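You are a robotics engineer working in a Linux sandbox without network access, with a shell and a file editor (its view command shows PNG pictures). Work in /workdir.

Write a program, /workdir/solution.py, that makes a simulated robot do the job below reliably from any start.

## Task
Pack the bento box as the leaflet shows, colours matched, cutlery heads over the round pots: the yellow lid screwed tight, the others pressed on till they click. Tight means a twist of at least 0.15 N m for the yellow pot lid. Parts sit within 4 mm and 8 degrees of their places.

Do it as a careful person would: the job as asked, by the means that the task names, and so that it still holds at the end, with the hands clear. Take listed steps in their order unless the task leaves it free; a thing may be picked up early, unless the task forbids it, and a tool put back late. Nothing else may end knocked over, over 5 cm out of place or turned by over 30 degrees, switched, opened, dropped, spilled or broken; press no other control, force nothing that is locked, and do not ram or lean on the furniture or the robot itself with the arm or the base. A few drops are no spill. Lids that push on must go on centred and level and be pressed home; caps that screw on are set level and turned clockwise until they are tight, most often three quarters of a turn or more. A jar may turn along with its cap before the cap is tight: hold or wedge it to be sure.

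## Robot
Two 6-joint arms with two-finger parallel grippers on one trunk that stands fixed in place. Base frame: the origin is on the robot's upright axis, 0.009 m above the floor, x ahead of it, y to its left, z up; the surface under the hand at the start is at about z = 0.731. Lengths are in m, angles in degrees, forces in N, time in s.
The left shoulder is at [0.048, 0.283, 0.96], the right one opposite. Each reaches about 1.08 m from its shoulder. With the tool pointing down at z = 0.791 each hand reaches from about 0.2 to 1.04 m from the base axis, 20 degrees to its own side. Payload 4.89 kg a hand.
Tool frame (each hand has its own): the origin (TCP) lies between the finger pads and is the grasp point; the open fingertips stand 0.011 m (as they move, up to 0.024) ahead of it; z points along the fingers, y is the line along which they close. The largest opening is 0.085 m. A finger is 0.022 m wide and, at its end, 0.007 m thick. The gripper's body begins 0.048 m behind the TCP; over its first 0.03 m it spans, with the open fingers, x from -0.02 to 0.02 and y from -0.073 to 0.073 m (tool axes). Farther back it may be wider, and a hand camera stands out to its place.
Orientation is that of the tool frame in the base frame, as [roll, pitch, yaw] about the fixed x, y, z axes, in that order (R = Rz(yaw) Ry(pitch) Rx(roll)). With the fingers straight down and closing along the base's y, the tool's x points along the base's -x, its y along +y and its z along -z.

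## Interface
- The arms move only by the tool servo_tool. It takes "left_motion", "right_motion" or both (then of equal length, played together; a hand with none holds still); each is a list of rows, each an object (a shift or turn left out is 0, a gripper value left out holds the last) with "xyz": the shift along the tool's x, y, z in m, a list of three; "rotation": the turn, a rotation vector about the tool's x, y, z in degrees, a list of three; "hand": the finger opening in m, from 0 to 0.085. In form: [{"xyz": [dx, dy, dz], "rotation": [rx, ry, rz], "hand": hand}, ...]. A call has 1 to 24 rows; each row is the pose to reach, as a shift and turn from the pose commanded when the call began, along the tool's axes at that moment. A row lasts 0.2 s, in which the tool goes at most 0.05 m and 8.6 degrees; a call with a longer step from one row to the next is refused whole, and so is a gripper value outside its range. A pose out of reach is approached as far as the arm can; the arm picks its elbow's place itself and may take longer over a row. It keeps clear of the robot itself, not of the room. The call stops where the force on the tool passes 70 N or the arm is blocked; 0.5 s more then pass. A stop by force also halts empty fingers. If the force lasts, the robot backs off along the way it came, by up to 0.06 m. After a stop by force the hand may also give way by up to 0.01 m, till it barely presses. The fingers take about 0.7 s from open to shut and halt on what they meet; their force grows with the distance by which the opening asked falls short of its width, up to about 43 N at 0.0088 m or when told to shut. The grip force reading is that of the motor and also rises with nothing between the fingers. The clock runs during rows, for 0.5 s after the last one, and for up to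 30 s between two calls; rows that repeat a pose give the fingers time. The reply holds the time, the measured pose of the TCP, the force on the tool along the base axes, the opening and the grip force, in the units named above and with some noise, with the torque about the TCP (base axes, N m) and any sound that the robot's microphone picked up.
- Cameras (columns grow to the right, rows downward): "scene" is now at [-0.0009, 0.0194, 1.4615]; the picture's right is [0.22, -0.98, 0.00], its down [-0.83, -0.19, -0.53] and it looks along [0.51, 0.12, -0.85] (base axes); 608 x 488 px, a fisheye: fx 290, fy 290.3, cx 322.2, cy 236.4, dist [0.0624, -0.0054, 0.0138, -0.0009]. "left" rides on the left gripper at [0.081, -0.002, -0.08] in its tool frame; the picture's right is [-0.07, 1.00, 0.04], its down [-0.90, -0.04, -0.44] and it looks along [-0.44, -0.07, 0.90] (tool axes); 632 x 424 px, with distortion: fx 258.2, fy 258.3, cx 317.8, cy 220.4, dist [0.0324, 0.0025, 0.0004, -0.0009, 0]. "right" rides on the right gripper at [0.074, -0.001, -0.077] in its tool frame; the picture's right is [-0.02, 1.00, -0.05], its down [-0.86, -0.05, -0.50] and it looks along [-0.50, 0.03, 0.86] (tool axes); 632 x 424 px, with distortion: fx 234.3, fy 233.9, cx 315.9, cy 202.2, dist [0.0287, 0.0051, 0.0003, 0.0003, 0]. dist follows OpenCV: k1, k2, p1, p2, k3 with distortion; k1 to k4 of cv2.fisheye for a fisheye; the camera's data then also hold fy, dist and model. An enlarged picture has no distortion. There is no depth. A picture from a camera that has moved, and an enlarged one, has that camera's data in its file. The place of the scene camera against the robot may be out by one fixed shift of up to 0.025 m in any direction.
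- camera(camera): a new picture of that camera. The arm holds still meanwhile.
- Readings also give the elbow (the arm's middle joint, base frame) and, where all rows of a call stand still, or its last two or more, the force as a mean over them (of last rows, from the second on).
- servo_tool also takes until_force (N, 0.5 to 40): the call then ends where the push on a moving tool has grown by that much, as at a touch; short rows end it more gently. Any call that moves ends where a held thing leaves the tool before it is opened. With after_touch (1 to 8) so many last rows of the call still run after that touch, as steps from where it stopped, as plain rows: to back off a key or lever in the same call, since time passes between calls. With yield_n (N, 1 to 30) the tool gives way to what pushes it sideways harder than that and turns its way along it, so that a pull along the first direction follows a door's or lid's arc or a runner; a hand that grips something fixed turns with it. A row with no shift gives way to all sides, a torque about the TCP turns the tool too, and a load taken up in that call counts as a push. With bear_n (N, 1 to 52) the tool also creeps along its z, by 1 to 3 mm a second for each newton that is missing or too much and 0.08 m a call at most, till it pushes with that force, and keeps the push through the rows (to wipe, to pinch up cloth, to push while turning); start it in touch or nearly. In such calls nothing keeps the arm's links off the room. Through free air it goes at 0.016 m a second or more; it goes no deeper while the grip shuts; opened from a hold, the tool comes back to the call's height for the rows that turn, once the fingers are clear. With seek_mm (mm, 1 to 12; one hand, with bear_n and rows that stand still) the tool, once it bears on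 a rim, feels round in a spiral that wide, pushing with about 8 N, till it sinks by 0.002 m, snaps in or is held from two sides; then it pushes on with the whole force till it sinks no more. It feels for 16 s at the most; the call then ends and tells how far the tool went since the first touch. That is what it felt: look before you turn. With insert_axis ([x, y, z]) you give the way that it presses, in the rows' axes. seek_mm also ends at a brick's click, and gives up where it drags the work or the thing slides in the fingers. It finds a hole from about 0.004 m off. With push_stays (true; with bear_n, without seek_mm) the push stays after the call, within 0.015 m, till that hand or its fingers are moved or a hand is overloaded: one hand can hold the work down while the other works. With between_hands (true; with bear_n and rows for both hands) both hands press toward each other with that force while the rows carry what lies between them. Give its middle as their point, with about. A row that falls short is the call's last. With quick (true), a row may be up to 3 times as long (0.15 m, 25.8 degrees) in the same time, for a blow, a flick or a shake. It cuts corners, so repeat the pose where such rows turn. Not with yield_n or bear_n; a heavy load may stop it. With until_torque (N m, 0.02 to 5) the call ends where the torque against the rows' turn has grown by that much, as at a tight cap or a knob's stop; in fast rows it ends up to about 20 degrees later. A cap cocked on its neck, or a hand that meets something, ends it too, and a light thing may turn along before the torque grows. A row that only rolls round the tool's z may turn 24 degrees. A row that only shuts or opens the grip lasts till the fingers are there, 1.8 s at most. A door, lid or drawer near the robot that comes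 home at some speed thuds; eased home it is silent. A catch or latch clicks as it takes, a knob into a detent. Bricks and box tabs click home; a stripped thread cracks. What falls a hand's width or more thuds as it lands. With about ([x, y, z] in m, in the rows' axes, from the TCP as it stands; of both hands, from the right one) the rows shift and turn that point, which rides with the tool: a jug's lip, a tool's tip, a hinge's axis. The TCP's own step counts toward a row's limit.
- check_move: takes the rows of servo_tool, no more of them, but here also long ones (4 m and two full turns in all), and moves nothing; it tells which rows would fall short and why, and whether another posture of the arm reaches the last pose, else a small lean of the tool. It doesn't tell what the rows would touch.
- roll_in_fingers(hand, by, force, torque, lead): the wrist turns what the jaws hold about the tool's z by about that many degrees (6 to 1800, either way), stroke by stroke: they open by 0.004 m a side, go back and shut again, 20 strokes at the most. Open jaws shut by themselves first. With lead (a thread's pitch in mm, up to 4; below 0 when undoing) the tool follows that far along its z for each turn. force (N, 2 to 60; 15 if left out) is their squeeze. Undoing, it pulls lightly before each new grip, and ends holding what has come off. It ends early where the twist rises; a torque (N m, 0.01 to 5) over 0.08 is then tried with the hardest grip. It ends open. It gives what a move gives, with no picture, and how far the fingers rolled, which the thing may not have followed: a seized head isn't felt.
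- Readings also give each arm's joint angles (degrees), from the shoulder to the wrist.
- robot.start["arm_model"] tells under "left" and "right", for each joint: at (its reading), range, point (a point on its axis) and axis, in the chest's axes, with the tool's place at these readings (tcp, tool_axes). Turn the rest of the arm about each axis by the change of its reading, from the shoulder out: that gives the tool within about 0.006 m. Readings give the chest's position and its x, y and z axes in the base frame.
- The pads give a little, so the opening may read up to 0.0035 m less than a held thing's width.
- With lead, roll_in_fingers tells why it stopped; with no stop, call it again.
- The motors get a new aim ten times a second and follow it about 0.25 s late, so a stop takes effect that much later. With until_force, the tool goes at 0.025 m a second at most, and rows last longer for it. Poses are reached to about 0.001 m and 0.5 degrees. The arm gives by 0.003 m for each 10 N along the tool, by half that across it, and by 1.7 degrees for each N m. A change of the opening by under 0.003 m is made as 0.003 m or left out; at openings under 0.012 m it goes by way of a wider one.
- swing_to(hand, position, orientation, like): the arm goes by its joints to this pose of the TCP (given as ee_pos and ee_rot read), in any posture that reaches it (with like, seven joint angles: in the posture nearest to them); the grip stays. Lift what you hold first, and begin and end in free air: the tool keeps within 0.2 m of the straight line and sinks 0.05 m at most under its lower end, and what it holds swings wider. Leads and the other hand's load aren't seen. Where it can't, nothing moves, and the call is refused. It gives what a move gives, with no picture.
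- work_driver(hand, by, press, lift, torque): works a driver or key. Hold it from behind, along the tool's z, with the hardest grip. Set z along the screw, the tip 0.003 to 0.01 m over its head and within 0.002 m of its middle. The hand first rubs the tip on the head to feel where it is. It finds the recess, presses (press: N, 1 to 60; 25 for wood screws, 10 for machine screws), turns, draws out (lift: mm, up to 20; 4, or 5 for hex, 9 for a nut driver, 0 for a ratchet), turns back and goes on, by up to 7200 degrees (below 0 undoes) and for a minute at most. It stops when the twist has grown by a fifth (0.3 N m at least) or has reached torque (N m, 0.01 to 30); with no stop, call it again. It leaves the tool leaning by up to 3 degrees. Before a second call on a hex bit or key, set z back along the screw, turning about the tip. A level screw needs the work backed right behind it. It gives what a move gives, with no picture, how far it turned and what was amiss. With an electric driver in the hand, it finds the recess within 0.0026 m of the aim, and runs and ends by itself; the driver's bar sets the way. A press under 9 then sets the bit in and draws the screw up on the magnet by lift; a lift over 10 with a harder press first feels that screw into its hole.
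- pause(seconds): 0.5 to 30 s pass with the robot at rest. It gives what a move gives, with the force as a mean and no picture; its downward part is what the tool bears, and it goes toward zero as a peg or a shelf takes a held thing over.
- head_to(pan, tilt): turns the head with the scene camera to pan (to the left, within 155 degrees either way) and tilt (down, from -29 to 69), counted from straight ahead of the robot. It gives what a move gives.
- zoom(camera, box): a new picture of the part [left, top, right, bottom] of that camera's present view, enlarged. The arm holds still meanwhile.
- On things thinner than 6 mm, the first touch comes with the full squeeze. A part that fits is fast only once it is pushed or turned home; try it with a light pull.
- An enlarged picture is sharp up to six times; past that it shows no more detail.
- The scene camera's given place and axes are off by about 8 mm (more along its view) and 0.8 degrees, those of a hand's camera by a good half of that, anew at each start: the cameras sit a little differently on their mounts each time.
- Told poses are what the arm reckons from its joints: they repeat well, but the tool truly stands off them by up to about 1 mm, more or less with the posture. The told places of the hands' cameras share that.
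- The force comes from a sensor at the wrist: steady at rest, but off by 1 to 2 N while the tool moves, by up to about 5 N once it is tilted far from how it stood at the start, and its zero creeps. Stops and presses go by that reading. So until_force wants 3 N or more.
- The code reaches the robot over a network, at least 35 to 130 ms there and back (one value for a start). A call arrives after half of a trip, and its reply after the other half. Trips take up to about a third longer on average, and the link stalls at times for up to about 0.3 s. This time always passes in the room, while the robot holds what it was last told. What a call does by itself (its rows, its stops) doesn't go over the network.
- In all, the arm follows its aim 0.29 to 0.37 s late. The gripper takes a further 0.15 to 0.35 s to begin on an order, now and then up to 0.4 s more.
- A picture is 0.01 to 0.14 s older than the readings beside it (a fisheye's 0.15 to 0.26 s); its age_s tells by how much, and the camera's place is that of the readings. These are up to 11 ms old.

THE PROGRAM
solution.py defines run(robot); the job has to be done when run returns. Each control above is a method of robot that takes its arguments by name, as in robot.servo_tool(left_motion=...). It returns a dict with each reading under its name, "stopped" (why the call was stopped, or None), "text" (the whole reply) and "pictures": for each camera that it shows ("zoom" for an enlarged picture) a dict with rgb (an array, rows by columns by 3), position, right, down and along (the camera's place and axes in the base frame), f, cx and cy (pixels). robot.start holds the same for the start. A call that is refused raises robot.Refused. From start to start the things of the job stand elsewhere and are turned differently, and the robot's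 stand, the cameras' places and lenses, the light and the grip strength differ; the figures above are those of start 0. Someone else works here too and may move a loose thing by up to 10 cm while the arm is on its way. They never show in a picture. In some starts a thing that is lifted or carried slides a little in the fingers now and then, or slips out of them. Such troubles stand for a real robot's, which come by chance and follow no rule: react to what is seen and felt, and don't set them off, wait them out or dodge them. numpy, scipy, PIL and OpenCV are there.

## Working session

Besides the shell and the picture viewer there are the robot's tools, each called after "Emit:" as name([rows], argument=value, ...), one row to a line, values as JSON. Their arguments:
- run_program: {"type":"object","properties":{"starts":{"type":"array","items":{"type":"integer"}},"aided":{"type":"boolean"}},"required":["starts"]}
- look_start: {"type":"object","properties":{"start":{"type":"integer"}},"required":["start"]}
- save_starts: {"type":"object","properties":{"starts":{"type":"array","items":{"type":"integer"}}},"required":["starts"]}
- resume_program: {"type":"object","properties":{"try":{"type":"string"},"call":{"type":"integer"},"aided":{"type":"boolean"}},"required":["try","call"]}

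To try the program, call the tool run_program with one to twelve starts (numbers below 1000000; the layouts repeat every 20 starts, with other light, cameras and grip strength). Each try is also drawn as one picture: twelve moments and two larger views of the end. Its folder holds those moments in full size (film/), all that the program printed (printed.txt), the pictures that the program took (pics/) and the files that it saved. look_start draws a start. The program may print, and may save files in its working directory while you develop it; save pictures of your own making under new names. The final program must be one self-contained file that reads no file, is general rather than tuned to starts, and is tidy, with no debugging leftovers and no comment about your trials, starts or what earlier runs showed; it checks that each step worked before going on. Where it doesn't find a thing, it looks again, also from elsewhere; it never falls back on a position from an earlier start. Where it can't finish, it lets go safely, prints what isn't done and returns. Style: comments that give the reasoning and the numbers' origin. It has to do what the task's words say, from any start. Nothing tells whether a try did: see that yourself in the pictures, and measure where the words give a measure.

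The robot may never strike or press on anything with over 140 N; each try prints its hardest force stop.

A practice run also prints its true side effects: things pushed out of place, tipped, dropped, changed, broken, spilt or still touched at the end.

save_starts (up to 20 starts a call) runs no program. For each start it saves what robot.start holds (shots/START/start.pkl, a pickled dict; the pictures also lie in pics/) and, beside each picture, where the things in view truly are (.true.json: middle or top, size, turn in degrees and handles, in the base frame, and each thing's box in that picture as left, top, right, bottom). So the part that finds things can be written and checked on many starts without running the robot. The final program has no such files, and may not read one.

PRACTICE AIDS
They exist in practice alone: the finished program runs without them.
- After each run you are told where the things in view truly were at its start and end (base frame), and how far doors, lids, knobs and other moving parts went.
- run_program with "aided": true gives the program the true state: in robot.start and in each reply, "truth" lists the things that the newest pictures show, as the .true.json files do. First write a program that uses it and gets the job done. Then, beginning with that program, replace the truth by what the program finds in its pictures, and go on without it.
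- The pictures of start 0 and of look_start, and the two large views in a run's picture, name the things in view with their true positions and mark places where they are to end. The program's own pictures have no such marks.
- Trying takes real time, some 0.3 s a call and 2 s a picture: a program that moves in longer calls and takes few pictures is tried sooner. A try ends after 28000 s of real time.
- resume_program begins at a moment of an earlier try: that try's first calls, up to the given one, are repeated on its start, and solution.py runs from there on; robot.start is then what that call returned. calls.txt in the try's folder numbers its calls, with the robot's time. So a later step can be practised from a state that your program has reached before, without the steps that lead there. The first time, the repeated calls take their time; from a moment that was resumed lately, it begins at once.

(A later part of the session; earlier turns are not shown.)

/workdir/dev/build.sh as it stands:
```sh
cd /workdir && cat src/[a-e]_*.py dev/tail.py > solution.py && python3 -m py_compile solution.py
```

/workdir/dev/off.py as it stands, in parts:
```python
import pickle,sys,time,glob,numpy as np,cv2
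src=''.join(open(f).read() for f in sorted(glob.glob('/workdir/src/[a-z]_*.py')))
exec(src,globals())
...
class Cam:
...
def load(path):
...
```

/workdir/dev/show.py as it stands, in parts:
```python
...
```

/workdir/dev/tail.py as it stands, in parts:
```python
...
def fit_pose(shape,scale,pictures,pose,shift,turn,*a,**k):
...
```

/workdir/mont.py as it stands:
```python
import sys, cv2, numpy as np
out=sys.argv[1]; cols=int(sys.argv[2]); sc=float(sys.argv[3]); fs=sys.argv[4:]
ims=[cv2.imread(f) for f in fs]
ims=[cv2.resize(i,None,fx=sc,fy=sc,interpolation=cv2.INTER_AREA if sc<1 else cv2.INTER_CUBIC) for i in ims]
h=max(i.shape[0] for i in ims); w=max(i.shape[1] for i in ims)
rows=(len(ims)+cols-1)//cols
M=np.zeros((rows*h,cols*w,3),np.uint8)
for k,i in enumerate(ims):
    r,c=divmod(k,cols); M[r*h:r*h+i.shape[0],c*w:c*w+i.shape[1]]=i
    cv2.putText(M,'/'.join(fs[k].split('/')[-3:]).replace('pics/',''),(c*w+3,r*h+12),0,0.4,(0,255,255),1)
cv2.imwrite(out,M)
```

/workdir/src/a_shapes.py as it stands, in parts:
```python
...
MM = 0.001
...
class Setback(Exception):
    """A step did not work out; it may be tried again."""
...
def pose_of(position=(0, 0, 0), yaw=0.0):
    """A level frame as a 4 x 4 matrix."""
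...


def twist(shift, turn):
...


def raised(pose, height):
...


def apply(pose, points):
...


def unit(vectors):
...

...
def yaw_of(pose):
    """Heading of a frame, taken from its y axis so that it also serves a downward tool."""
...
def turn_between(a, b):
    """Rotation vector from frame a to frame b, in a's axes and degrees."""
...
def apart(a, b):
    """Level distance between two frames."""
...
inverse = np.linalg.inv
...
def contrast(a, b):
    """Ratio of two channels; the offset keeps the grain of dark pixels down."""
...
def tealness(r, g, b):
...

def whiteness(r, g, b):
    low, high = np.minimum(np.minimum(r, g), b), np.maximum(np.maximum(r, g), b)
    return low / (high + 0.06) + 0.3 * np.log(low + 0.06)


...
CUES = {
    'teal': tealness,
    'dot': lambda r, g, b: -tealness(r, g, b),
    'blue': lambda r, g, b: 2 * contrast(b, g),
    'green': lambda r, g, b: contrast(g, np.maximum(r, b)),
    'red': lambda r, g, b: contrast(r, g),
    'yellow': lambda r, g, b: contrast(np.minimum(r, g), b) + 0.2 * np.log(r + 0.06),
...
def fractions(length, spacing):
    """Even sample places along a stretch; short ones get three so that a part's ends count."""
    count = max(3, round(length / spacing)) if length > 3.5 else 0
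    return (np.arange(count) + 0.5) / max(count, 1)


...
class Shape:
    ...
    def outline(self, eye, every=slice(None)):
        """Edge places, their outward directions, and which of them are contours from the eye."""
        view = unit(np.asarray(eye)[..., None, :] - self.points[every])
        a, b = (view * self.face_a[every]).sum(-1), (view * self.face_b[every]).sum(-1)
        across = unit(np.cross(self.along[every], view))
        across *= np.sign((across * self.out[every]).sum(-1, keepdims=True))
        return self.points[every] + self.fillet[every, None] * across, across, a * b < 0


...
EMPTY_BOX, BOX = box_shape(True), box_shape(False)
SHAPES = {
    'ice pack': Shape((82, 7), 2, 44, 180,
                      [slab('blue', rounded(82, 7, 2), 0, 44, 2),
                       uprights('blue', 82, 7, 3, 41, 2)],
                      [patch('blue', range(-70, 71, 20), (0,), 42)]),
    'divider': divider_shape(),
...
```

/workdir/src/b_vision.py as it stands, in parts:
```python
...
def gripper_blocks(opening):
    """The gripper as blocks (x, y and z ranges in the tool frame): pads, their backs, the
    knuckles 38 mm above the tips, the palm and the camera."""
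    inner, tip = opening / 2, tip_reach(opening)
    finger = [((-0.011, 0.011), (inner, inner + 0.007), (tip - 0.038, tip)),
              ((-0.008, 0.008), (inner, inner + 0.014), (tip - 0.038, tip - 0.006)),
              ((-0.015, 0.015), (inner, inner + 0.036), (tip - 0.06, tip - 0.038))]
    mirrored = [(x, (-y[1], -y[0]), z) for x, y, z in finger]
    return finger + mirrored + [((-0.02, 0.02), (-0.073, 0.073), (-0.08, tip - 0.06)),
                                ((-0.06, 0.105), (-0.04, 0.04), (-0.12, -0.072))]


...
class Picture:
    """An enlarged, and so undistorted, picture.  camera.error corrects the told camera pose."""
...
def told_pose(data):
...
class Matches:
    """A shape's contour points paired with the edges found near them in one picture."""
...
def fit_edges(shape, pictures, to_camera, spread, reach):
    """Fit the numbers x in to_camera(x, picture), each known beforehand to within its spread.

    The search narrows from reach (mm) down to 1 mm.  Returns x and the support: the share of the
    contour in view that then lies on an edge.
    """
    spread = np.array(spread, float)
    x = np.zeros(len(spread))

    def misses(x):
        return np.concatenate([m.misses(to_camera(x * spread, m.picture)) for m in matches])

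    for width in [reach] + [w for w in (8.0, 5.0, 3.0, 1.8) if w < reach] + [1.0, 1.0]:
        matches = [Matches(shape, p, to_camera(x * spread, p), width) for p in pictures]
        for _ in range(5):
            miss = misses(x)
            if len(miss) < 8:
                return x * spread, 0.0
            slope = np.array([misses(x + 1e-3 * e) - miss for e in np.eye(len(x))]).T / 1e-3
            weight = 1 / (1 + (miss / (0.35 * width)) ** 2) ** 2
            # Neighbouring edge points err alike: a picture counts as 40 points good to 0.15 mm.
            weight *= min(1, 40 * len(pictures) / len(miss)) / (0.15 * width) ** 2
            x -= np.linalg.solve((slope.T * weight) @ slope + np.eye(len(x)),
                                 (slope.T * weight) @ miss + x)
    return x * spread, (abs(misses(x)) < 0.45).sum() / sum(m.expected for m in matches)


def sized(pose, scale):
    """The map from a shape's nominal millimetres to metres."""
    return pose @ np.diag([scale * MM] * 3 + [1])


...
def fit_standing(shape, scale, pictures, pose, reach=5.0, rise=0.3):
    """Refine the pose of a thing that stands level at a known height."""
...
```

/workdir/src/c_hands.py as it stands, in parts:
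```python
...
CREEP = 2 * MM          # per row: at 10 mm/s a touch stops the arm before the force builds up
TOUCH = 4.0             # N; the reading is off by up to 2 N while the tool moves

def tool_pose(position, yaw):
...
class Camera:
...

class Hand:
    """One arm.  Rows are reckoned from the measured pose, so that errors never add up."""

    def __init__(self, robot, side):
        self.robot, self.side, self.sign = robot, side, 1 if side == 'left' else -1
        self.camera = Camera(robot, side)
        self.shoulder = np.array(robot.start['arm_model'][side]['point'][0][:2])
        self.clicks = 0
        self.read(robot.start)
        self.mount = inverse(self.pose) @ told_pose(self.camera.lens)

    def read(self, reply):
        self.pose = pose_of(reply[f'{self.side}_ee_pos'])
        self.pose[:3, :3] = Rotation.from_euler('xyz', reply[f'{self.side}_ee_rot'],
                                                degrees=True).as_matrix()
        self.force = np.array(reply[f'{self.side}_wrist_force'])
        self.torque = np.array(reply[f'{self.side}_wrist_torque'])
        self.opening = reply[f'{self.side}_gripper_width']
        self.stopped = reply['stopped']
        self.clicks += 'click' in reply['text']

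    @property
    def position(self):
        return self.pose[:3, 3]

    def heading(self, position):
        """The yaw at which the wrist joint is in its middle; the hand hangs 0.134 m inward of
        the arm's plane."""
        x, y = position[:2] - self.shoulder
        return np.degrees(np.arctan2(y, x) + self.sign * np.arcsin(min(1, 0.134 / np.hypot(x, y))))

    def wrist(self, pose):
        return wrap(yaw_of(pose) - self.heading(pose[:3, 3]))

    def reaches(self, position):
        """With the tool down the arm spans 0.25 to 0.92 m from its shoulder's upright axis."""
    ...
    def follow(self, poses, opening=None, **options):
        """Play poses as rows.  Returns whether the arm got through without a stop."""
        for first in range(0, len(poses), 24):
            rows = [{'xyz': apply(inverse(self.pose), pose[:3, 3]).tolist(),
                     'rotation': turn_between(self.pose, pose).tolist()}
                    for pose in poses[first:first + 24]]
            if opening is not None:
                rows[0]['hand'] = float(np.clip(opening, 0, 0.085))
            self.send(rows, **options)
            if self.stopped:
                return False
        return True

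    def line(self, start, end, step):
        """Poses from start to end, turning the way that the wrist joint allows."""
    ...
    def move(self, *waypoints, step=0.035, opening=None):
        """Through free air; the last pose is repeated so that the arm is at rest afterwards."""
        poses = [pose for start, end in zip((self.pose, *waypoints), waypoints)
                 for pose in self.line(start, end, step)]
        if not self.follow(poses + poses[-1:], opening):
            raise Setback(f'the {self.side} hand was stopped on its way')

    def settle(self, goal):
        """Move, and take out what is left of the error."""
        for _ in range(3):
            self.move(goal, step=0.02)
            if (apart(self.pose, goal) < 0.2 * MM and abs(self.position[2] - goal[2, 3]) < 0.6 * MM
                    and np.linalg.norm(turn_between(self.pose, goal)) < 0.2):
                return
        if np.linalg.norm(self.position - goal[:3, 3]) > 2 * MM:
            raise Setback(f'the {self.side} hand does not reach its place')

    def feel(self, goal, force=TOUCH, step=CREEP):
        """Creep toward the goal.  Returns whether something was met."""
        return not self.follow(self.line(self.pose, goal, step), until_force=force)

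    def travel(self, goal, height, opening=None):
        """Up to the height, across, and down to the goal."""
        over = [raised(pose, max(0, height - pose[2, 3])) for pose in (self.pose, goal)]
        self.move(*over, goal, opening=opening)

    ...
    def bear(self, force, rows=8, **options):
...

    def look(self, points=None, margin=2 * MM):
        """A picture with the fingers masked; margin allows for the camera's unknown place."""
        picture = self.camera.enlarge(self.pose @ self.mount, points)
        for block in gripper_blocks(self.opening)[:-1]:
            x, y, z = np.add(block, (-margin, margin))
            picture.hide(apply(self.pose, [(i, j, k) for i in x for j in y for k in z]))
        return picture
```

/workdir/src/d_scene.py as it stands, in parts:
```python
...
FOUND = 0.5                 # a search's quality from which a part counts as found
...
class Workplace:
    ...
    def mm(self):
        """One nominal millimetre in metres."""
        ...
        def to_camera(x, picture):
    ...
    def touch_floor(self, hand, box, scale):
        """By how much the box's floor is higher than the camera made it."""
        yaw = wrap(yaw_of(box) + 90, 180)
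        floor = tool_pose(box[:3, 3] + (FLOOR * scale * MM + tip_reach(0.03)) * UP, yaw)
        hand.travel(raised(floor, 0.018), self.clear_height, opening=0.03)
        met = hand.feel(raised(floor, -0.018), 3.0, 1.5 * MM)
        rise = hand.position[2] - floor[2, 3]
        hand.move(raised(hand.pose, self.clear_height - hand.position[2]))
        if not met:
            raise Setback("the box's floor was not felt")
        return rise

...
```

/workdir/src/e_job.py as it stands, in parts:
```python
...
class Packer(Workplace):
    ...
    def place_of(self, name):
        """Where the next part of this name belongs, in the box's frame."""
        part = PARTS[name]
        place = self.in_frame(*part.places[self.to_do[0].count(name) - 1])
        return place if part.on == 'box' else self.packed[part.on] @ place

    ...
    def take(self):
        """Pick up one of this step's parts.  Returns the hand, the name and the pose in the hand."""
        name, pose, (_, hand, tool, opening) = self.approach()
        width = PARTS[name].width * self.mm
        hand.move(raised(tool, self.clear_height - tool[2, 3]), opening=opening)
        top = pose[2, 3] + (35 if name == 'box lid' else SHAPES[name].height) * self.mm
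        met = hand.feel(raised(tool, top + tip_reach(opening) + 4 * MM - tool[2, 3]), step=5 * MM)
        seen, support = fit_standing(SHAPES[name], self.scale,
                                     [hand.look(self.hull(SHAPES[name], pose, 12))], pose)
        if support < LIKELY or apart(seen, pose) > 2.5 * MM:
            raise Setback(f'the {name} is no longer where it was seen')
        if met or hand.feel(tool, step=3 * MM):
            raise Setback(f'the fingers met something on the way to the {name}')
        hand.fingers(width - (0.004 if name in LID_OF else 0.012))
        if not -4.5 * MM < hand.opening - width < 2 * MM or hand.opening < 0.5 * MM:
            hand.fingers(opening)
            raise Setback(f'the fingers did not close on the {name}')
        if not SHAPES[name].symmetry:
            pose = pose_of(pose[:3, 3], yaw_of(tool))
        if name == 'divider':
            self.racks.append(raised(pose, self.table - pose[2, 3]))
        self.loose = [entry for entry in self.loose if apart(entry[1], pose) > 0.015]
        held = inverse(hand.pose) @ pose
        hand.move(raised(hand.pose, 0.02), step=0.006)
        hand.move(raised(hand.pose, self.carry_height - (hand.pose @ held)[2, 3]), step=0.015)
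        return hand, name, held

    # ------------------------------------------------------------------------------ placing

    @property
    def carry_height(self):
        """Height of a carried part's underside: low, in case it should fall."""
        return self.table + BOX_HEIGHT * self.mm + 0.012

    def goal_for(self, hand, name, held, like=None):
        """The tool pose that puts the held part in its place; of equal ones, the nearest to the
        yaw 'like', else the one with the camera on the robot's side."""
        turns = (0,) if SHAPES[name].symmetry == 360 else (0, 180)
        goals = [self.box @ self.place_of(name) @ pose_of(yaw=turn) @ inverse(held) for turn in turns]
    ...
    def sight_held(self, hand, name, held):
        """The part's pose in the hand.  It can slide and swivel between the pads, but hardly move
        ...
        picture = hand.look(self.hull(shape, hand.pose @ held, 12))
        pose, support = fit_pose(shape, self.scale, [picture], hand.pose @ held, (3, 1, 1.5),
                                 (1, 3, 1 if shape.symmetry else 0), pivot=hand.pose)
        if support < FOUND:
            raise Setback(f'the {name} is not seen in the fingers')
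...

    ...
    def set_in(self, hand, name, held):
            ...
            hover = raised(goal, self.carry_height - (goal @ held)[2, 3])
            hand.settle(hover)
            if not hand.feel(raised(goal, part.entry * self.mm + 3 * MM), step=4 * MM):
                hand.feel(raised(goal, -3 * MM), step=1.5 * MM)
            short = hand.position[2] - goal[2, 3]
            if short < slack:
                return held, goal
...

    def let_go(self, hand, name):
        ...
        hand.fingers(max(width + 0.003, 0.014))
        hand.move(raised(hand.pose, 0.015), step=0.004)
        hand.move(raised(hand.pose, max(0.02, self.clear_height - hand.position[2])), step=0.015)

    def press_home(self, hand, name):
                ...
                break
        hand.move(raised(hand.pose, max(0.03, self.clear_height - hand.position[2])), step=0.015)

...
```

View /workdir/tmp/a.png

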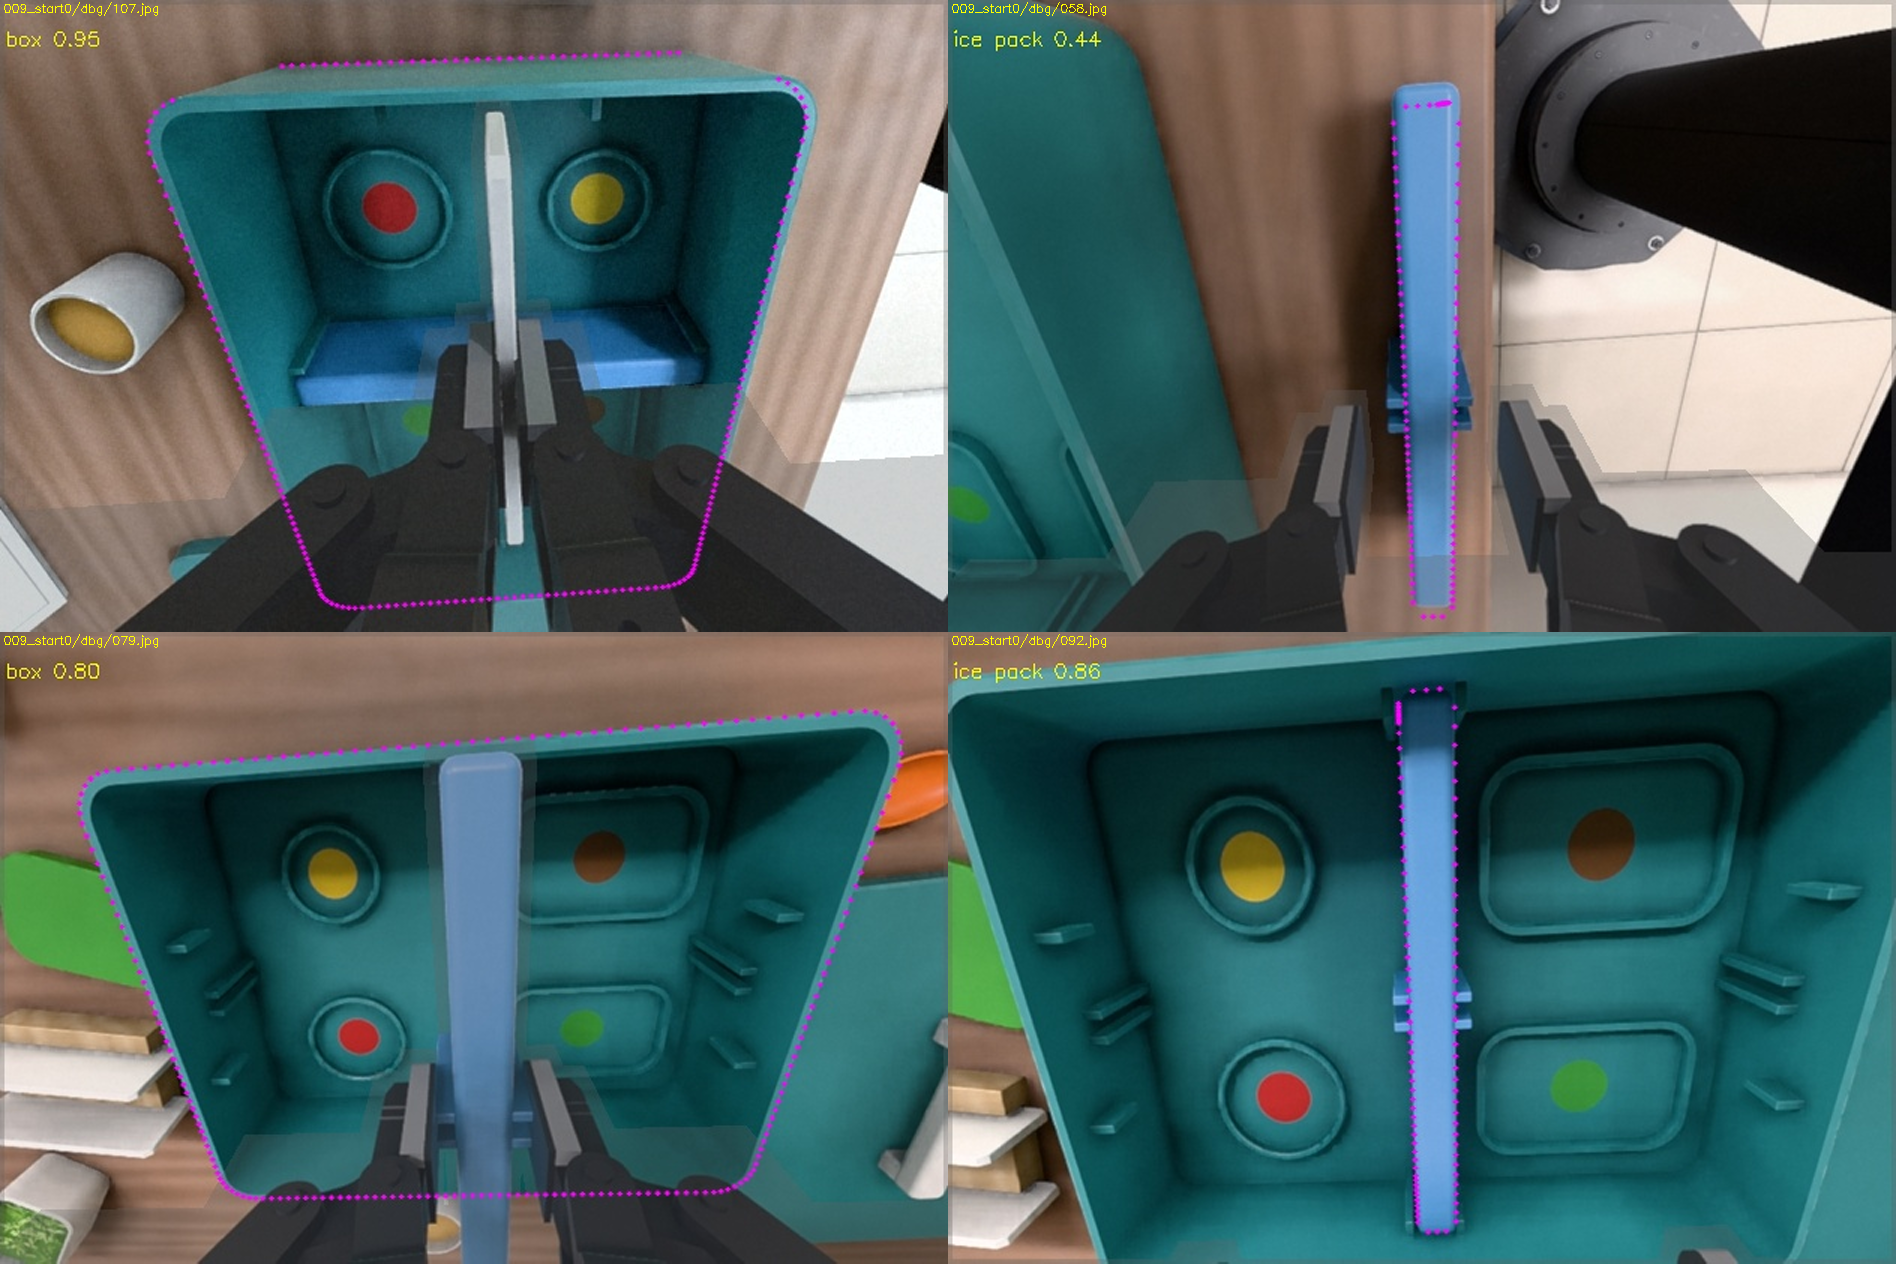

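```bash
cd /workdir && python3 - <<'E'
def sub(p,a,b):
    s=open(p).read(); assert a in s,(p,a); open(p,'w').write(s.replace(a,b))
A,B,C,D,J=['src/'+n+'.py' for n in ('a_shapes','b_vision','c_hands','d_scene','e_job')]
sub(A,"""def whiteness(r, g, b):""",'''def capped(value, knee):
    """Flatten a cue above the knee, so that a sheen on the part does not pass for its outline."""
    return np.minimum(value, knee + 0.1 * (value - knee))


def whiteness(r, g, b):''')
sub(A,"    'teal': tealness,","    'teal': lambda r, g, b: capped(tealness(r, g, b), 0.15),")
sub(A,"lambda r, g, b: 2 * contrast(b, g),","lambda r, g, b: capped(2 * contrast(b, g), 0.3),")
sub(A,"lambda r, g, b: contrast(g, np.maximum(r, b)),","lambda r, g, b: capped(contrast(g, np.maximum(r, b)), 0.25),")
sub(A,"lambda r, g, b: contrast(r, g),","lambda r, g, b: capped(contrast(r, g), 0.45),")
sub(A,"""        across = unit(np.cross(self.along[every], view))
        across *= np.sign((across * self.out[every]).sum(-1, keepdims=True))
        return self.points[every] + self.fillet[every, None] * across, across, a * b < 0
""","""        across = np.cross(self.along[every], view)
        end_on = (across ** 2).sum(-1) < 0.2 ** 2
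        across = unit(across * (across * self.out[every]).sum(-1, keepdims=True))
        return self.points[every] + self.fillet[every, None] * across, across, (a * b < 0) & ~end_on
""")
sub(A,"""    \"\"\"Even sample places along a stretch; short ones get three so that a part's ends count.\"\"\"
    count = max(3, round(length / spacing)) if length > 3.5 else 0
""","""    \"\"\"Even sample places along a stretch; short ones get six so that a part's ends count.\"\"\"
    count = max(6, round(length / spacing)) if length > 3.5 else 0
""")
sub(B,"""              ((-0.015, 0.015), (inner, inner + 0.036), (tip - 0.06, tip - 0.038))]""","""              ((-0.015, 0.015), (inner, inner + 0.036), (tip - 0.06, tip - 0.038)),
              ((-0.02, 0.02), (min(inner, 0.01), 0.073), (-0.08, tip - 0.06))]""")
sub(B,"[((-0.02, 0.02), (-0.073, 0.073), (-0.08, tip - 0.06)),","[((-0.02, 0.02), (-0.04, 0.04), (-0.08, -0.048)),")
sub(B,"knuckles 38 mm above the tips, the palm and the camera.","knuckles 38 mm above the tips, the links, the palm and the camera.")
sub(C,"def look(self, points=None, margin=2 * MM):","def look(self, points=None, margin=0.3 * MM):")
s=open(C).read(); i=s.index("    def settle"); j=s.index("    def feel")
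s=s[:i]+'''    def settle(self, goal):
        """Land exactly.  The arm rounds changes under 1 mm and 0.5 degrees, so the last row comes
        in from well beyond both."""
        run_up = goal @ pose_of((0, 0, -6 * MM), 3)
        for _ in range(3):
            self.move(run_up, goal, step=0.02)
            if apart(self.pose, goal) < 0.2 * MM and abs(turn_between(self.pose, goal)).max() < STILL:
                return
        if np.linalg.norm(self.position - goal[:3, 3]) > 2 * MM:
            raise Setback(f'the {self.side} hand does not reach its place')

'''+s[j:]
open(C,'w').write(s)
sub(C,"""            if opening is not None:
                rows[0]""","""            if max(abs(angle) for row in rows for angle in row['rotation']) < STILL:
                rows = [{'xyz': row['xyz']} for row in rows]
            if opening is not None:
                rows[0]""")
sub(C,"TOUCH = 4.0 ","STILL = 0.15            # degrees; smaller turns are left out, as they would add up to a jerk\nTOUCH = 4.0 ")
E
cat >> dev/off.py <<'E'
def loadp(path):
    D=pickle.load(open(path,'rb')); p=Picture(D['data'],Cam(D['camera'],D['err']))
    p.clear=np.unpackbits(D['clear'])[:p.clear.size].reshape(p.clear.shape); p.D=D
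    return p
def f1(v,n=1): return '['+' '.join('%.*f'%(n,x) for x in np.ravel(v))+']'
E
cat > dev/t2.py <<'E'
exec(open('/workdir/dev/off.py').read())
S=pickle.load(open('runs/008_start0/state/41.pkl','rb'))['d']
print(f1(S['box'][:3,3]*1000),yaw_of(S['box']))
for n in (79,91,107,116,125):
    p=loadp('runs/009_start0/dbg/%03d.pkl'%n)
    for off in ((0,0,0),(.003,.002,0),(-.003,-.003,0)):
        q,s=fit_standing(BOX,S['scale'],[p],pose_of(off)@S['box']); print(n,f1(q[:3,3]*1000),'%.2f %.2f'%(yaw_of(q),s),end=' | ')
    print()
for n in (55,58,60,62,65,72):
    p=loadp('runs/009_start0/dbg/%03d.pkl'%n)
    for off in ((0,0,0),(.002,.002,0),(-.002,-.003,0)):
        q,s=fit_standing(SHAPES['ice pack'],S['scale'],[p],pose_of(off)@pose_of((.3325,.0192,S['table']),88.8)); print(n,f1(q[:3,3]*1000),'%.2f %.2f'%(yaw_of(q),s),end=' | ')
    print()
E
python3 dev/t2.py; sh dev/build.sh; echo '{"state":"/workdir/runs/008_start0/state/41.pkl"}' > dev/cfg.json
```

```text
[503.4 24.9 731.1] -90.66997338897447
79 [503.1 24.9 730.6] -90.59 0.80 | 79 [503.1 24.9 730.6] -90.59 0.80 | 79 [503.1 24.9 730.6] -90.59 0.80 | 
91 [503.3 25.2 730.6] -90.55 0.80 | 91 [503.3 25.2 730.6] -90.55 0.80 | 91 [503.3 25.2 730.6] -90.55 0.80 | 
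107 [503.7 25.5 731.8] -90.68 0.98 | 107 [503.7 25.5 731.8] -90.68 0.98 | 107 [503.7 25.5 731.8] -90.68 0.98 | 
116 [503.8 25.7 731.6] -90.68 0.99 | 116 [503.8 25.7 731.6] -90.68 0.99 | 116 [503.8 25.7 731.6] -90.68 0.99 | 
125 [503.5 25.5 731.7] -90.66 0.98 | 125 [503.5 25.5 731.7] -90.66 0.98 | 125 [503.5 25.5 731.7] -90.66 0.98 | 
55 [332.5 19.2 731.1] 88.83 0.78 | 55 [332.5 19.2 731.1] 88.83 0.78 | 55 [332.5 19.2 731.1] 88.83 0.79 | 
58 [332.5 19.1 731.4] 88.87 0.54 | 58 [332.5 19.1 731.4] 88.87 0.54 | 58 [332.5 19.1 731.4] 88.87 0.54 | 
60 [332.3 19.3 731.0] 88.81 0.78 | 60 [332.3 19.3 731.1] 88.81 0.78 | 60 [332.3 19.3 731.0] 88.81 0.78 | 
62 [332.4 19.2 731.1] 88.76 0.78 | 62 [332.4 19.2 731.1] 88.76 0.78 | 62 [332.4 19.2 731.1] 88.76 0.78 | 
65 [332.5 19.3 731.4] 88.83 0.51 | 65 [332.5 19.3 731.4] 88.83 0.53 | 65 [332.5 19.3 731.4] 88.83 0.51 | 
72 [332.5 19.2 731.2] 88.80 0.81 | 72 [332.5 19.2 731.2] 88.80 0.81 | 72 [332.5 19.2 731.2] 88.80 0.81 | 
```

Emit:
resume_program(try="008_start0", call=41)

```text
start 0: the program ran to its end; ended at 222 s after 76 calls; force stops 0; side effects: bento divider1 is still touched; picture: runs/011_start0/film.png
truly, at the start (base frame, m): bento box middle [0.504, 0.025, 0.769], turned -91.0 degrees; ice pack middle [0.371, -0.044, 0.754], turned 178.0 degrees; divider middle [0.541, -0.193, 0.76], turned 81.0 degrees; divider middle [0.578, -0.199, 0.76], turned 81.0 degrees; lettuce tub middle [0.671, -0.272, 0.751], turned 143.0 degrees; mince tub middle [0.34, -0.192, 0.751], turned -157.0 degrees; salsa pot middle [0.396, -0.312, 0.751], turned -88.0 degrees; dressing pot middle [0.668, -0.004, 0.751], turned 33.0 degrees; travel fork middle [0.345, 0.497, 0.736], turned -89.0 degrees; travel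 spoon middle [0.428, 0.261, 0.736], turned -77.0 degrees; cutlery rest middle [0.558, 0.434, 0.739], turned -11.0 degrees; green tub lid middle [0.474, -0.16, 0.737], turned -109.0 degrees; brown tub lid middle [0.717, -0.443, 0.737], turned 179.0 degrees; red pot lid middle [0.502, -0.358, 0.737], turned -173.0 degrees; yellow pot lid middle [0.54, -0.463, 0.737], turned -97.0 degrees; bento lid middle [0.598, 0.269, 0.75], turned 3.0 degrees
truly, at the end (base frame, m): bento box middle [0.505, 0.024, 0.769], turned -91.0 degrees; ice pack middle [0.504, 0.024, 0.758], turned 89.0 degrees; divider middle [0.541, -0.193, 0.76], turned 81.0 degrees; divider middle [0.504, -0.037, 0.84], turned 89.0 degrees; lettuce tub middle [0.671, -0.272, 0.751], turned 143.0 degrees; mince tub middle [0.34, -0.192, 0.751], turned -157.0 degrees; salsa pot middle [0.396, -0.312, 0.751], turned -88.0 degrees; dressing pot middle [0.668, -0.004, 0.751], turned 33.0 degrees; travel fork middle [0.345, 0.497, 0.736], turned -89.0 degrees; travel spoon middle [0.428, 0.261, 0.736], turned -77.0 degrees; cutlery rest middle [0.558, 0.434, 0.739], turned -11.0 degrees; green tub lid middle [0.474, -0.16, 0.737], turned -109.0 degrees; brown tub lid middle [0.717, -0.443, 0.737], turned 179.0 degrees; red pot lid middle [0.502, -0.358, 0.737], turned -173.0 degrees; yellow pot lid middle [0.54, -0.463, 0.737], turned -97.0 degrees; bento lid middle [0.598, 0.269, 0.75], turned 3.0 degrees
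the ice pack is no longer where it was seen
the divider does not go in
Traceback (most recent call last):
  File "solution.py", line 1331, in run
    else: w.pack()
          ~~~~~~^^
  File "solution.py", line 1233, in pack
    self.pack_one()
    ~~~~~~~~~~~~~^^
  File "solution.py", line 1304, in w
    r=o(self,*a,**k); fn(self,r,*a); return r
  File "solution.py", line 1219, in pack_one
    held, goal = self.set_in(hand, name, held)
                 ~~~~~~~~~~~^^^^^^^^^^^^^^^^^^
  File "solution.py", line 1304, in w
    r=o(self,*a,**k); fn(self,r,*a); return r
  File "solution.py", line 1167, in set_in
    raise Setback(f'the {name} does not go in')
<run_path>.Setback: the divider does not go in

left: [['divider', 'divider'], ['lettuce tub', 'mince tub', 'salsa pot', 'dressing pot'], ['green lid', 'brown lid', 'red lid', 'yellow lid'], ['cutlery rest'], ['spoon', 'fork'], ['box lid']] calls 117 cpu 1
```

```bash
cd /workdir && cat runs/011_start0/detail.txt | grep -v "approach\|<take\|search" | cut -c1-150 | head -42; python3 mont.py tmp/a.png 2 1.5 $(ls runs/011_start0/dbg/*.jpg | tail -2)
```

```text
    49 fit take ice pack 0.21 d [0.0 -0.5 -0.0] [0.0 0.0 0.6] at [371.1 -43.8 730.6] 88.9
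53 r move<travel<park<make_room_for 16  p [448.6 -421.5 1047.7] [179.7 0.1 -179.8] F [-0.9 0.1 -0.8] T [-0.03 -0.09 -0.01] w 85.1/0 
    58 fit take ice pack 0.86 d [-0.0 0.2 -0.8] [0.0 0.0 0.1] at [332.2 19.0 730.3] 88.9
63 l move<travel<sight<set_in 16  p [503.5 24.7 865.2] [-179.7 0.0 179.5] F [0.0 0.1 -1.0] T [-0.01 -0.04 -0.01] w 25.2/43 
    64 fit sight_held ice pack 0.83 d [-1.9 0.6 -2.4] [-0.0 1.7 0.0] at [501.3 25.1 814.1] -0.8
    65 fit find_box box 0.79 d [-0.0 -0.1 -0.4] [0.0 0.0 0.1] at [503.2 25.0 730.7] -90.6
66 l move<settle<set_in 3  p [503.3 24.0 868.0] [-179.7 1.9 179.8] F [0.2 0.3 -1.4] T [-0.04 0.01 0.01] w 25.2/43 
67 l move<settle<set_in 3  p [504.4 25.0 868.6] [-179.7 1.9 179.4] F [0.0 0.0 -1.0] T [0.01 -0.01 0.01] w 25.2/42 
68 l move<settle<set_in 3  p [503.1 24.1 867.3] [-179.7 2.0 179.9] F [0.3 0.2 -1.0] T [-0.02 0.03 0.01] w 25.2/43 
69 l feel<set_in 2 {'until_force': 4.0} p [504.2 24.4 861.0] [-179.7 1.9 179.4] F [0.2 0.4 -1.2] T [-0.04 0.01 0.02] w 25.2/43 
70 l feel<set_in 24 {'until_force': 4.0} p [504.2 24.4 824.7] [-179.7 1.9 179.4] F [0.3 0.1 -1.1] T [-0.02 0.03 0.01] w 25.2/43 
71 l feel<set_in 24 {'until_force': 4.0} p [503.9 25.2 789.6] [-179.6 2.0 179.9] F [0.1 -0.1 -1.0] T [0.03 0.01 0.01] w 25.2/43 
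72 l feel<set_in 4 {'until_force': 4.0} p [503.0 23.8 786.2] [-179.7 1.7 179.5] F [0.0 0.4 -0.8] T [-0.06 0.04 0.01] w 25.2/43 stopped in row 4 (
== set_in ice pack short -0.3
73 l fingers<let_go 2  p [503.1 23.8 786.3] [-179.7 1.8 179.5] F [0.2 0.3 0.0] T [-0.02 0.01 -0.01] w 28.3/0 
74 l move<let_go 5  p [503.1 23.8 801.6] [-179.7 1.8 179.5] F [0.4 0.1 -0.4] T [-0.02 0.04 -0.01] w 28.3/0 
75 l move<let_go 5  p [503.0 24.1 849.4] [-179.7 1.8 179.5] F [0.2 0.3 -0.6] T [-0.02 0.03 0.00] w 28.3/0 
76 l move<travel<inspect 5  p [533.6 24.9 889.9] [179.9 -0.1 179.5] F [-0.2 0.2 -0.3] T [-0.02 -0.04 -0.01] w 85.1/0 
    77 fit find_box box 0.81 d [0.5 1.0 -0.6] [0.0 0.0 -0.0] at [504.3 24.5 730.5] -90.6
    78 fit inspect ice pack 0.86 d [-1.6 -0.1 -0.4] [0.4 2.4 -0.0] at [502.6 24.4 734.9] -0.6
    78 fit inspect ice pack 0.80 d [-0.2 -0.4 0.0] [0.0 0.0 -0.0] at [504.0 24.1 735.3] -0.7
==== state 78 left [['divider', 'divider']] cpu 1
79 l move<travel<park<make_room_for 16  p [449.5 419.8 1049.2] [179.9 0.1 180.0] F [0.1 -0.2 -0.3] T [0.04 -0.02 0.01] w 85.1/0 
    86 fit take divider 1.00 d [-0.2 -0.1 -0.0] [0.0 0.0 -0.0] at [578.3 -198.8 736.2] 80.9
91 r move<travel<sight<set_in 9  p [504.2 -36.8 869.3] [179.6 0.2 -90.7] F [-1.1 -0.5 -0.4] T [0.08 -0.15 0.01] w 3.9/39 
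    92 fit sight_held divider 1.00 d [-0.6 -0.1 0.5] [0.1 0.1 0.1] at [504.1 -37.2 817.9] 89.3
    93 fit find_box box 0.96 d [-0.3 0.7 0.6] [0.0 0.0 -0.2] at [505.0 24.7 731.7] -90.8
94 r move<settle<set_in 3  p [504.6 -36.4 868.2] [179.8 -0.1 -90.5] F [-0.6 -0.1 -0.2] T [0.00 -0.07 0.03] w 3.9/39 
95 r move<settle<set_in 3  p [503.2 -35.4 868.3] [179.8 -0.1 -91.1] F [-0.5 -0.1 0.1] T [0.02 -0.07 0.02] w 3.9/39 
96 r move<settle<set_in 3  p [504.5 -36.0 867.7] [179.8 -0.1 -90.7] F [-0.5 -0.2 -0.2] T [0.02 -0.06 0.01] w 3.9/39 
97 r feel<set_in 2 {'until_force': 4.0} p [504.4 -36.0 861.5] [179.8 -0.1 -90.7] F [-0.9 0.2 -0.3] T [-0.04 -0.12 0.02] w 3.9/40 
98 r feel<set_in 24 {'until_force': 4.0} p [503.9 -36.1 830.7] [179.8 0.0 -90.7] F [-0.2 -0.2 1.2] T [0.06 -0.07 0.01] w 3.9/39 stopped in row 23 
99 r move<set_in 6  p [503.9 -35.8 868.2] [179.8 -0.1 -90.7] F [0.3 0.4 -1.0] T [-0.06 0.04 0.00] w 3.9/39 
100 r move<travel<sight<set_in 4  p [503.9 -35.8 868.1] [179.8 -0.1 -90.7] F [0.2 0.4 -0.8] T [-0.04 0.04 0.00] w 3.9/39 
    101 fit sight_held divider 1.00 d [0.0 0.6 -0.2] [-0.0 -0.2 0.1] at [503.3 -36.4 816.5] 89.4
    102 fit find_box box 0.98 d [-0.1 -0.3 0.6] [0.0 0.0 0.0] at [504.7 24.8 731.7] -90.8
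103 r move<settle<set_in 3  p [504.7 -36.5 868.3] [179.9 -0.1 -90.7] F [-0.5 -0.4 -0.3] T [0.07 -0.06 0.02] w 3.9/39 
104 r move<settle<set_in 3  p [504.2 -35.6 868.7] [-180.0 -0.5 -91.2] F [-0.9 -0.1 -0.4] T [0.01 -0.11 0.01] w 3.9/39 
105 r move<settle<set_in 3  p [504.5 -35.5 867.9] [179.5 -0.1 -90.6] F [-0.8 -0.3 -0.4] T [0.03 -0.11 0.02] w 3.9/39 
106 r feel<set_in 2 {'until_force': 4.0} p [504.6 -36.2 861.1] [-179.9 -0.5 -90.7] F [-0.7 -0.2 -0.4] T [0.04 -0.10 0.01] w 3.9/38 
107 r feel<set_in 24 {'until_force': 4.0} p [504.2 -35.6 830.8] [-179.9 -0.2 -90.6] F [-0.1 -0.2 0.4] T [0.06 -0.04 0.00] w 3.9/39 stopped in row 24 
108 r move<set_in 6  p [504.2 -35.5 868.2] [179.6 -0.3 -91.1] F [-0.9 -0.1 -0.6] T [-0.01 -0.12 0.00] w 3.9/39 
```

View /workdir/tmp/a.png

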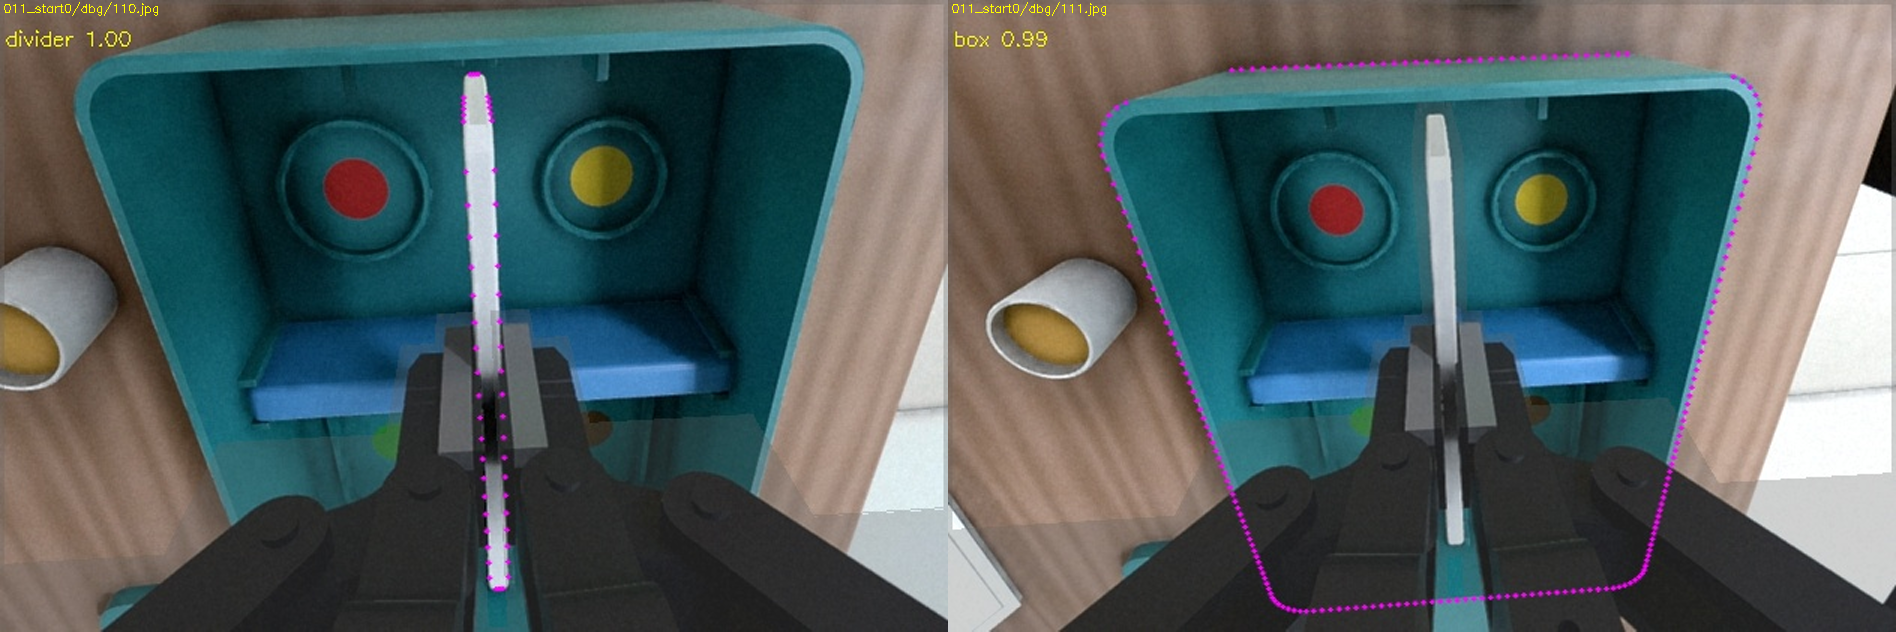

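```bash
cd /workdir && cat > dev/ed.py <<'E'
A,B,C,D,J=['/workdir/src/'+n+'.py' for n in ('a_shapes','b_vision','c_hands','d_scene','e_job')]
T='/workdir/dev/tail.py'
def sub(p,a,b):
    s=open(p).read(); assert a in s,(p,a); open(p,'w').write(s.replace(a,b))
def cut(p,a,b,new):
    s=open(p).read(); i=s.index(a); j=s.index(b,i+1) if b else len(s); open(p,'w').write(s[:i]+new+s[j:])
E
python3 - <<'E'
exec(open('dev/ed.py').read())
cut(B,"    spread = np.array(spread, float)\n","def sized",'''    # The last unknown is a swelling of the whole outline, as blur and bloom cause it.
    spread = np.append(spread, 0.15)
    x = np.zeros(len(spread))

    def misses(x):
        *numbers, swelling = x * spread
        return swelling + np.concatenate([m.misses(to_camera(np.array(numbers), m.picture))
                                          for m in matches])

    for width in [reach] + [w for w in (8.0, 5.0, 3.0, 1.8) if w < reach] + [1.0, 1.0]:
        matches = [Matches(shape, p, to_camera((x * spread)[:-1], p), width) for p in pictures]
        for _ in range(5):
            miss = misses(x)
            if len(miss) < 8:
                return (x * spread)[:-1], 0.0
            slope = np.array([misses(x + 1e-3 * e) - miss for e in np.eye(len(x))]).T / 1e-3
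            weight = 1 / (1 + (miss / (0.35 * width)) ** 2) ** 2
            # Neighbouring edge points err alike: a picture counts as 40 points good to 0.15 mm.
            weight *= min(1, 40 * len(pictures) / len(miss)) / (0.15 * width) ** 2
            x -= np.linalg.solve((slope.T * weight) @ slope + np.eye(len(x)),
                                 (slope.T * weight) @ miss + x)
    return (x * spread)[:-1], (abs(misses(x)) < 0.45).sum() / sum(m.expected for m in matches)


''')
cut(C,'class Hand:','    @property\n    def position','''class Hand:
    """One arm.  pose is the measured pose of its tool, aim the commanded one."""

    def __init__(self, robot, side):
        self.robot, self.side, self.sign = robot, side, 1 if side == 'left' else -1
        self.camera = Camera(robot, side)
        self.shoulder = np.array(robot.start['arm_model'][side]['point'][0][:2])
        self.clicks, self.aim = 0, np.eye(4)
        self.read(robot.start)
        self.aim = self.pose
        self.mount = inverse(self.pose) @ told_pose(self.camera.lens)

    def read(self, reply):
        self.pose = pose_of(reply[f'{self.side}_ee_pos'])
        self.pose[:3, :3] = Rotation.from_euler('xyz', reply[f'{self.side}_ee_rot'],
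                                                degrees=True).as_matrix()
        self.force = np.array(reply[f'{self.side}_wrist_force'])
        self.torque = np.array(reply[f'{self.side}_wrist_torque'])
        self.opening = reply[f'{self.side}_gripper_width']
        self.stopped = reply['stopped']
        self.clicks += 'click' in reply['text']
        # The arm lands anywhere within LANDING of its aim.  Chasing that would double the error,
        # so only a larger miss is taken in full as a change of the aim.
        miss = np.r_[apply(inverse(self.aim), self.position), turn_between(self.aim, self.pose)]
        miss *= np.where(abs(miss) > LANDING, 1, 0.2)
        self.aim = self.aim @ twist(miss[:3], np.radians(miss[3:]))

''')
cut(C,'            rows = [{\'xyz\': apply','            if opening is not None','''            rows = [{'xyz': apply(inverse(self.aim), pose[:3, 3]).tolist(),
                     'rotation': turn_between(self.aim, pose).tolist()}
                    for pose in poses[first:first + 24]]
            self.aim = poses[first + len(rows) - 1]
''')
cut(C,'STILL = ','TOUCH = ',"LANDING = np.array([0.8 * MM] * 3 + [0.45] * 3)    # it moves in steps of 1 mm and 0.5 degrees\n")
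cut(C,'    def settle','    def feel','')
sub(C,"zip((self.pose, *waypoints), waypoints)","zip((self.aim, *waypoints), waypoints)")
sub(C,"self.line(self.pose, goal, step), until_force","self.line(self.aim, goal, step), until_force")
sub(C,"for pose in (self.pose, goal)]","for pose in (self.aim, goal)]")
sub(C,"    def travel(","""    def rise(self, by, step=0.015):
        self.move(raised(self.aim, by), step=step)

    def travel(""")
sub(D,"hand.move(raised(hand.pose, self.clear_height - hand.position[2]))","hand.rise(self.clear_height - hand.position[2])")
sub(J,"""        held = inverse(hand.pose) @ pose
        hand.move(raised(hand.pose, 0.02), step=0.006)
        hand.move(raised(hand.pose, self.carry_height - (hand.pose @ held)[2, 3]), step=0.015)
""","""        held = inverse(tool_pose(hand.position, yaw_of(tool))) @ pose
        held[1, 3] = 0      # the pads centre it
        hand.rise(0.02, step=0.006)
        hand.rise(self.carry_height - (hand.pose @ held)[2, 3])
""")
sub(J,"""        hand.move(raised(hand.pose, 0.015), step=0.004)
        hand.move(raised(hand.pose, max(0.02, self.clear_height - hand.position[2])), step=0.015)
""","""        hand.rise(0.015, step=0.004)
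        hand.rise(max(0.02, self.clear_height - hand.position[2]))
""")
sub(J,"hand.move(raised(hand.pose, max(0.03, self.clear_height - hand.position[2])), step=0.015)","hand.rise(max(0.03, self.clear_height - hand.position[2]))")
cut(J,"        pose, support = fit_pose(shape, self.scale, [picture], hand.pose @ held, (3, 1, 1.5),","        if support < FOUND:","""        unmoved, slid = (fit_pose(shape, self.scale, [picture], hand.pose @ held, (slide, 0.4, slide),
                                  (0.1, slide / 2, 0.2 if shape.symmetry else 0), pivot=hand.pose)
                         for slide in (0.2, 5))
        pose, support = slid if slid[1] > unmoved[1] + 0.04 else unmoved
""")
sub(J,"hand.settle(hover)","hand.move(hover, step=0.02)")
sub(J,"""            short = hand.position[2] - goal[2, 3]
""","""            if hand.position[2] - goal[2, 3] > slack:
                hand.bear(8, seek_mm=2.5)
            short = hand.position[2] - goal[2, 3]
""")
sub(J,"""        return place if part.on == 'box' else""","""        if name == 'divider':       # its inner slot is in the ice pack, which has 1.5 mm of play
            inner, reach = self.packed['ice pack'][1, 3], 100 * self.mm * np.sign(place[0, 3])
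            return place @ pose_of((0, inner / 2, 0), -np.degrees(inner / reach))
        return place if part.on == 'box' else""")
E
sh dev/build.sh
```

```text
(no output)
```

Emit:
resume_program(try="008_start0", call=41, aided=true)

```text
start 0: the program ran to its end; ended at 483 s after 211 calls; force stops 0; side effects: none; picture: runs/012_start0/film.png
truly, at the start (base frame, m): bento box middle [0.504, 0.025, 0.769], turned -91.0 degrees; ice pack middle [0.371, -0.044, 0.754], turned 178.0 degrees; divider middle [0.541, -0.193, 0.76], turned 81.0 degrees; divider middle [0.578, -0.199, 0.76], turned 81.0 degrees; lettuce tub middle [0.671, -0.272, 0.751], turned 143.0 degrees; mince tub middle [0.34, -0.192, 0.751], turned -157.0 degrees; salsa pot middle [0.396, -0.312, 0.751], turned -88.0 degrees; dressing pot middle [0.668, -0.004, 0.751], turned 33.0 degrees; travel fork middle [0.345, 0.497, 0.736], turned -89.0 degrees; travel spoon middle [0.428, 0.261, 0.736], turned -77.0 degrees; cutlery rest middle [0.558, 0.434, 0.739], turned -11.0 degrees; green tub lid middle [0.474, -0.16, 0.737], turned -109.0 degrees; brown tub lid middle [0.717, -0.443, 0.737], turned 179.0 degrees; red pot lid middle [0.502, -0.358, 0.737], turned -173.0 degrees; yellow pot lid middle [0.54, -0.463, 0.737], turned -97.0 degrees; bento lid middle [0.598, 0.269, 0.75], turned 3.0 degrees
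truly, at the end (base frame, m): bento box middle [0.505, 0.02, 0.769], turned -91.0 degrees; ice pack middle [0.506, 0.02, 0.758], turned 89.0 degrees; divider middle [0.506, 0.08, 0.758], turned 90.0 degrees; divider middle [0.506, -0.041, 0.758], turned -91.0 degrees; lettuce tub middle [0.551, 0.081, 0.755], turned -91.0 degrees; mince tub middle [0.461, 0.083, 0.755], turned -91.0 degrees; salsa pot middle [0.55, -0.042, 0.755], turned -89.0 degrees; dressing pot middle [0.46, -0.041, 0.755], turned 32.0 degrees; travel fork middle [0.345, 0.497, 0.736], turned -89.0 degrees; travel spoon middle [0.428, 0.261, 0.736], turned -77.0 degrees; cutlery rest middle [0.558, 0.434, 0.739], turned -11.0 degrees; green tub lid middle [0.474, -0.16, 0.737], turned -109.0 degrees; brown tub lid middle [0.717, -0.443, 0.737], turned 179.0 degrees; red pot lid middle [0.55, -0.042, 0.773], turned -174.0 degrees; yellow pot lid middle [0.54, -0.463, 0.737], turned -97.0 degrees; bento lid middle [0.598, 0.269, 0.75], turned 3.0 degrees
the ice pack is no longer where it was seen
the right hand was stopped on its way
self.pack_one()
    ~~~~~~~~~~~~~^^
  File "solution.py", line 1312, in w
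    r=o(self,*a,**k); fn(self,r,*a); return r
  File "solution.py", line 1232, in pack_one
    self.press_home(hand, name)
    ~~~~~~~~~~~~~~~^^^^^^^^^^^^
  File "solution.py", line 1198, in press_home
    hand.rise(max(0.03, self.clear_height - hand.position[2]))
    ~~~~~~~~~^^^^^^^^^^^^^^^^^^^^^^^^^^^^^^^^^^^^^^^^^^^^^^^^^
  File "solution.py", line 709, in rise
    self.move(raised(self.aim, by), step=step)
    ~~~~~~~~~^^^^^^^^^^^^^^^^^^^^^^^^^^^^^^^^^
  File "solution.py", line 702, in move
    raise Setback(f'the {self.side} hand was stopped on its way')
<run_path>.Setback: the right hand was stopped on its way

left: [['green lid', 'brown lid', 'red lid', 'yellow lid'], ['cutlery rest'], ['spoon', 'fork'], ['box lid']] calls 252 cpu 4
```

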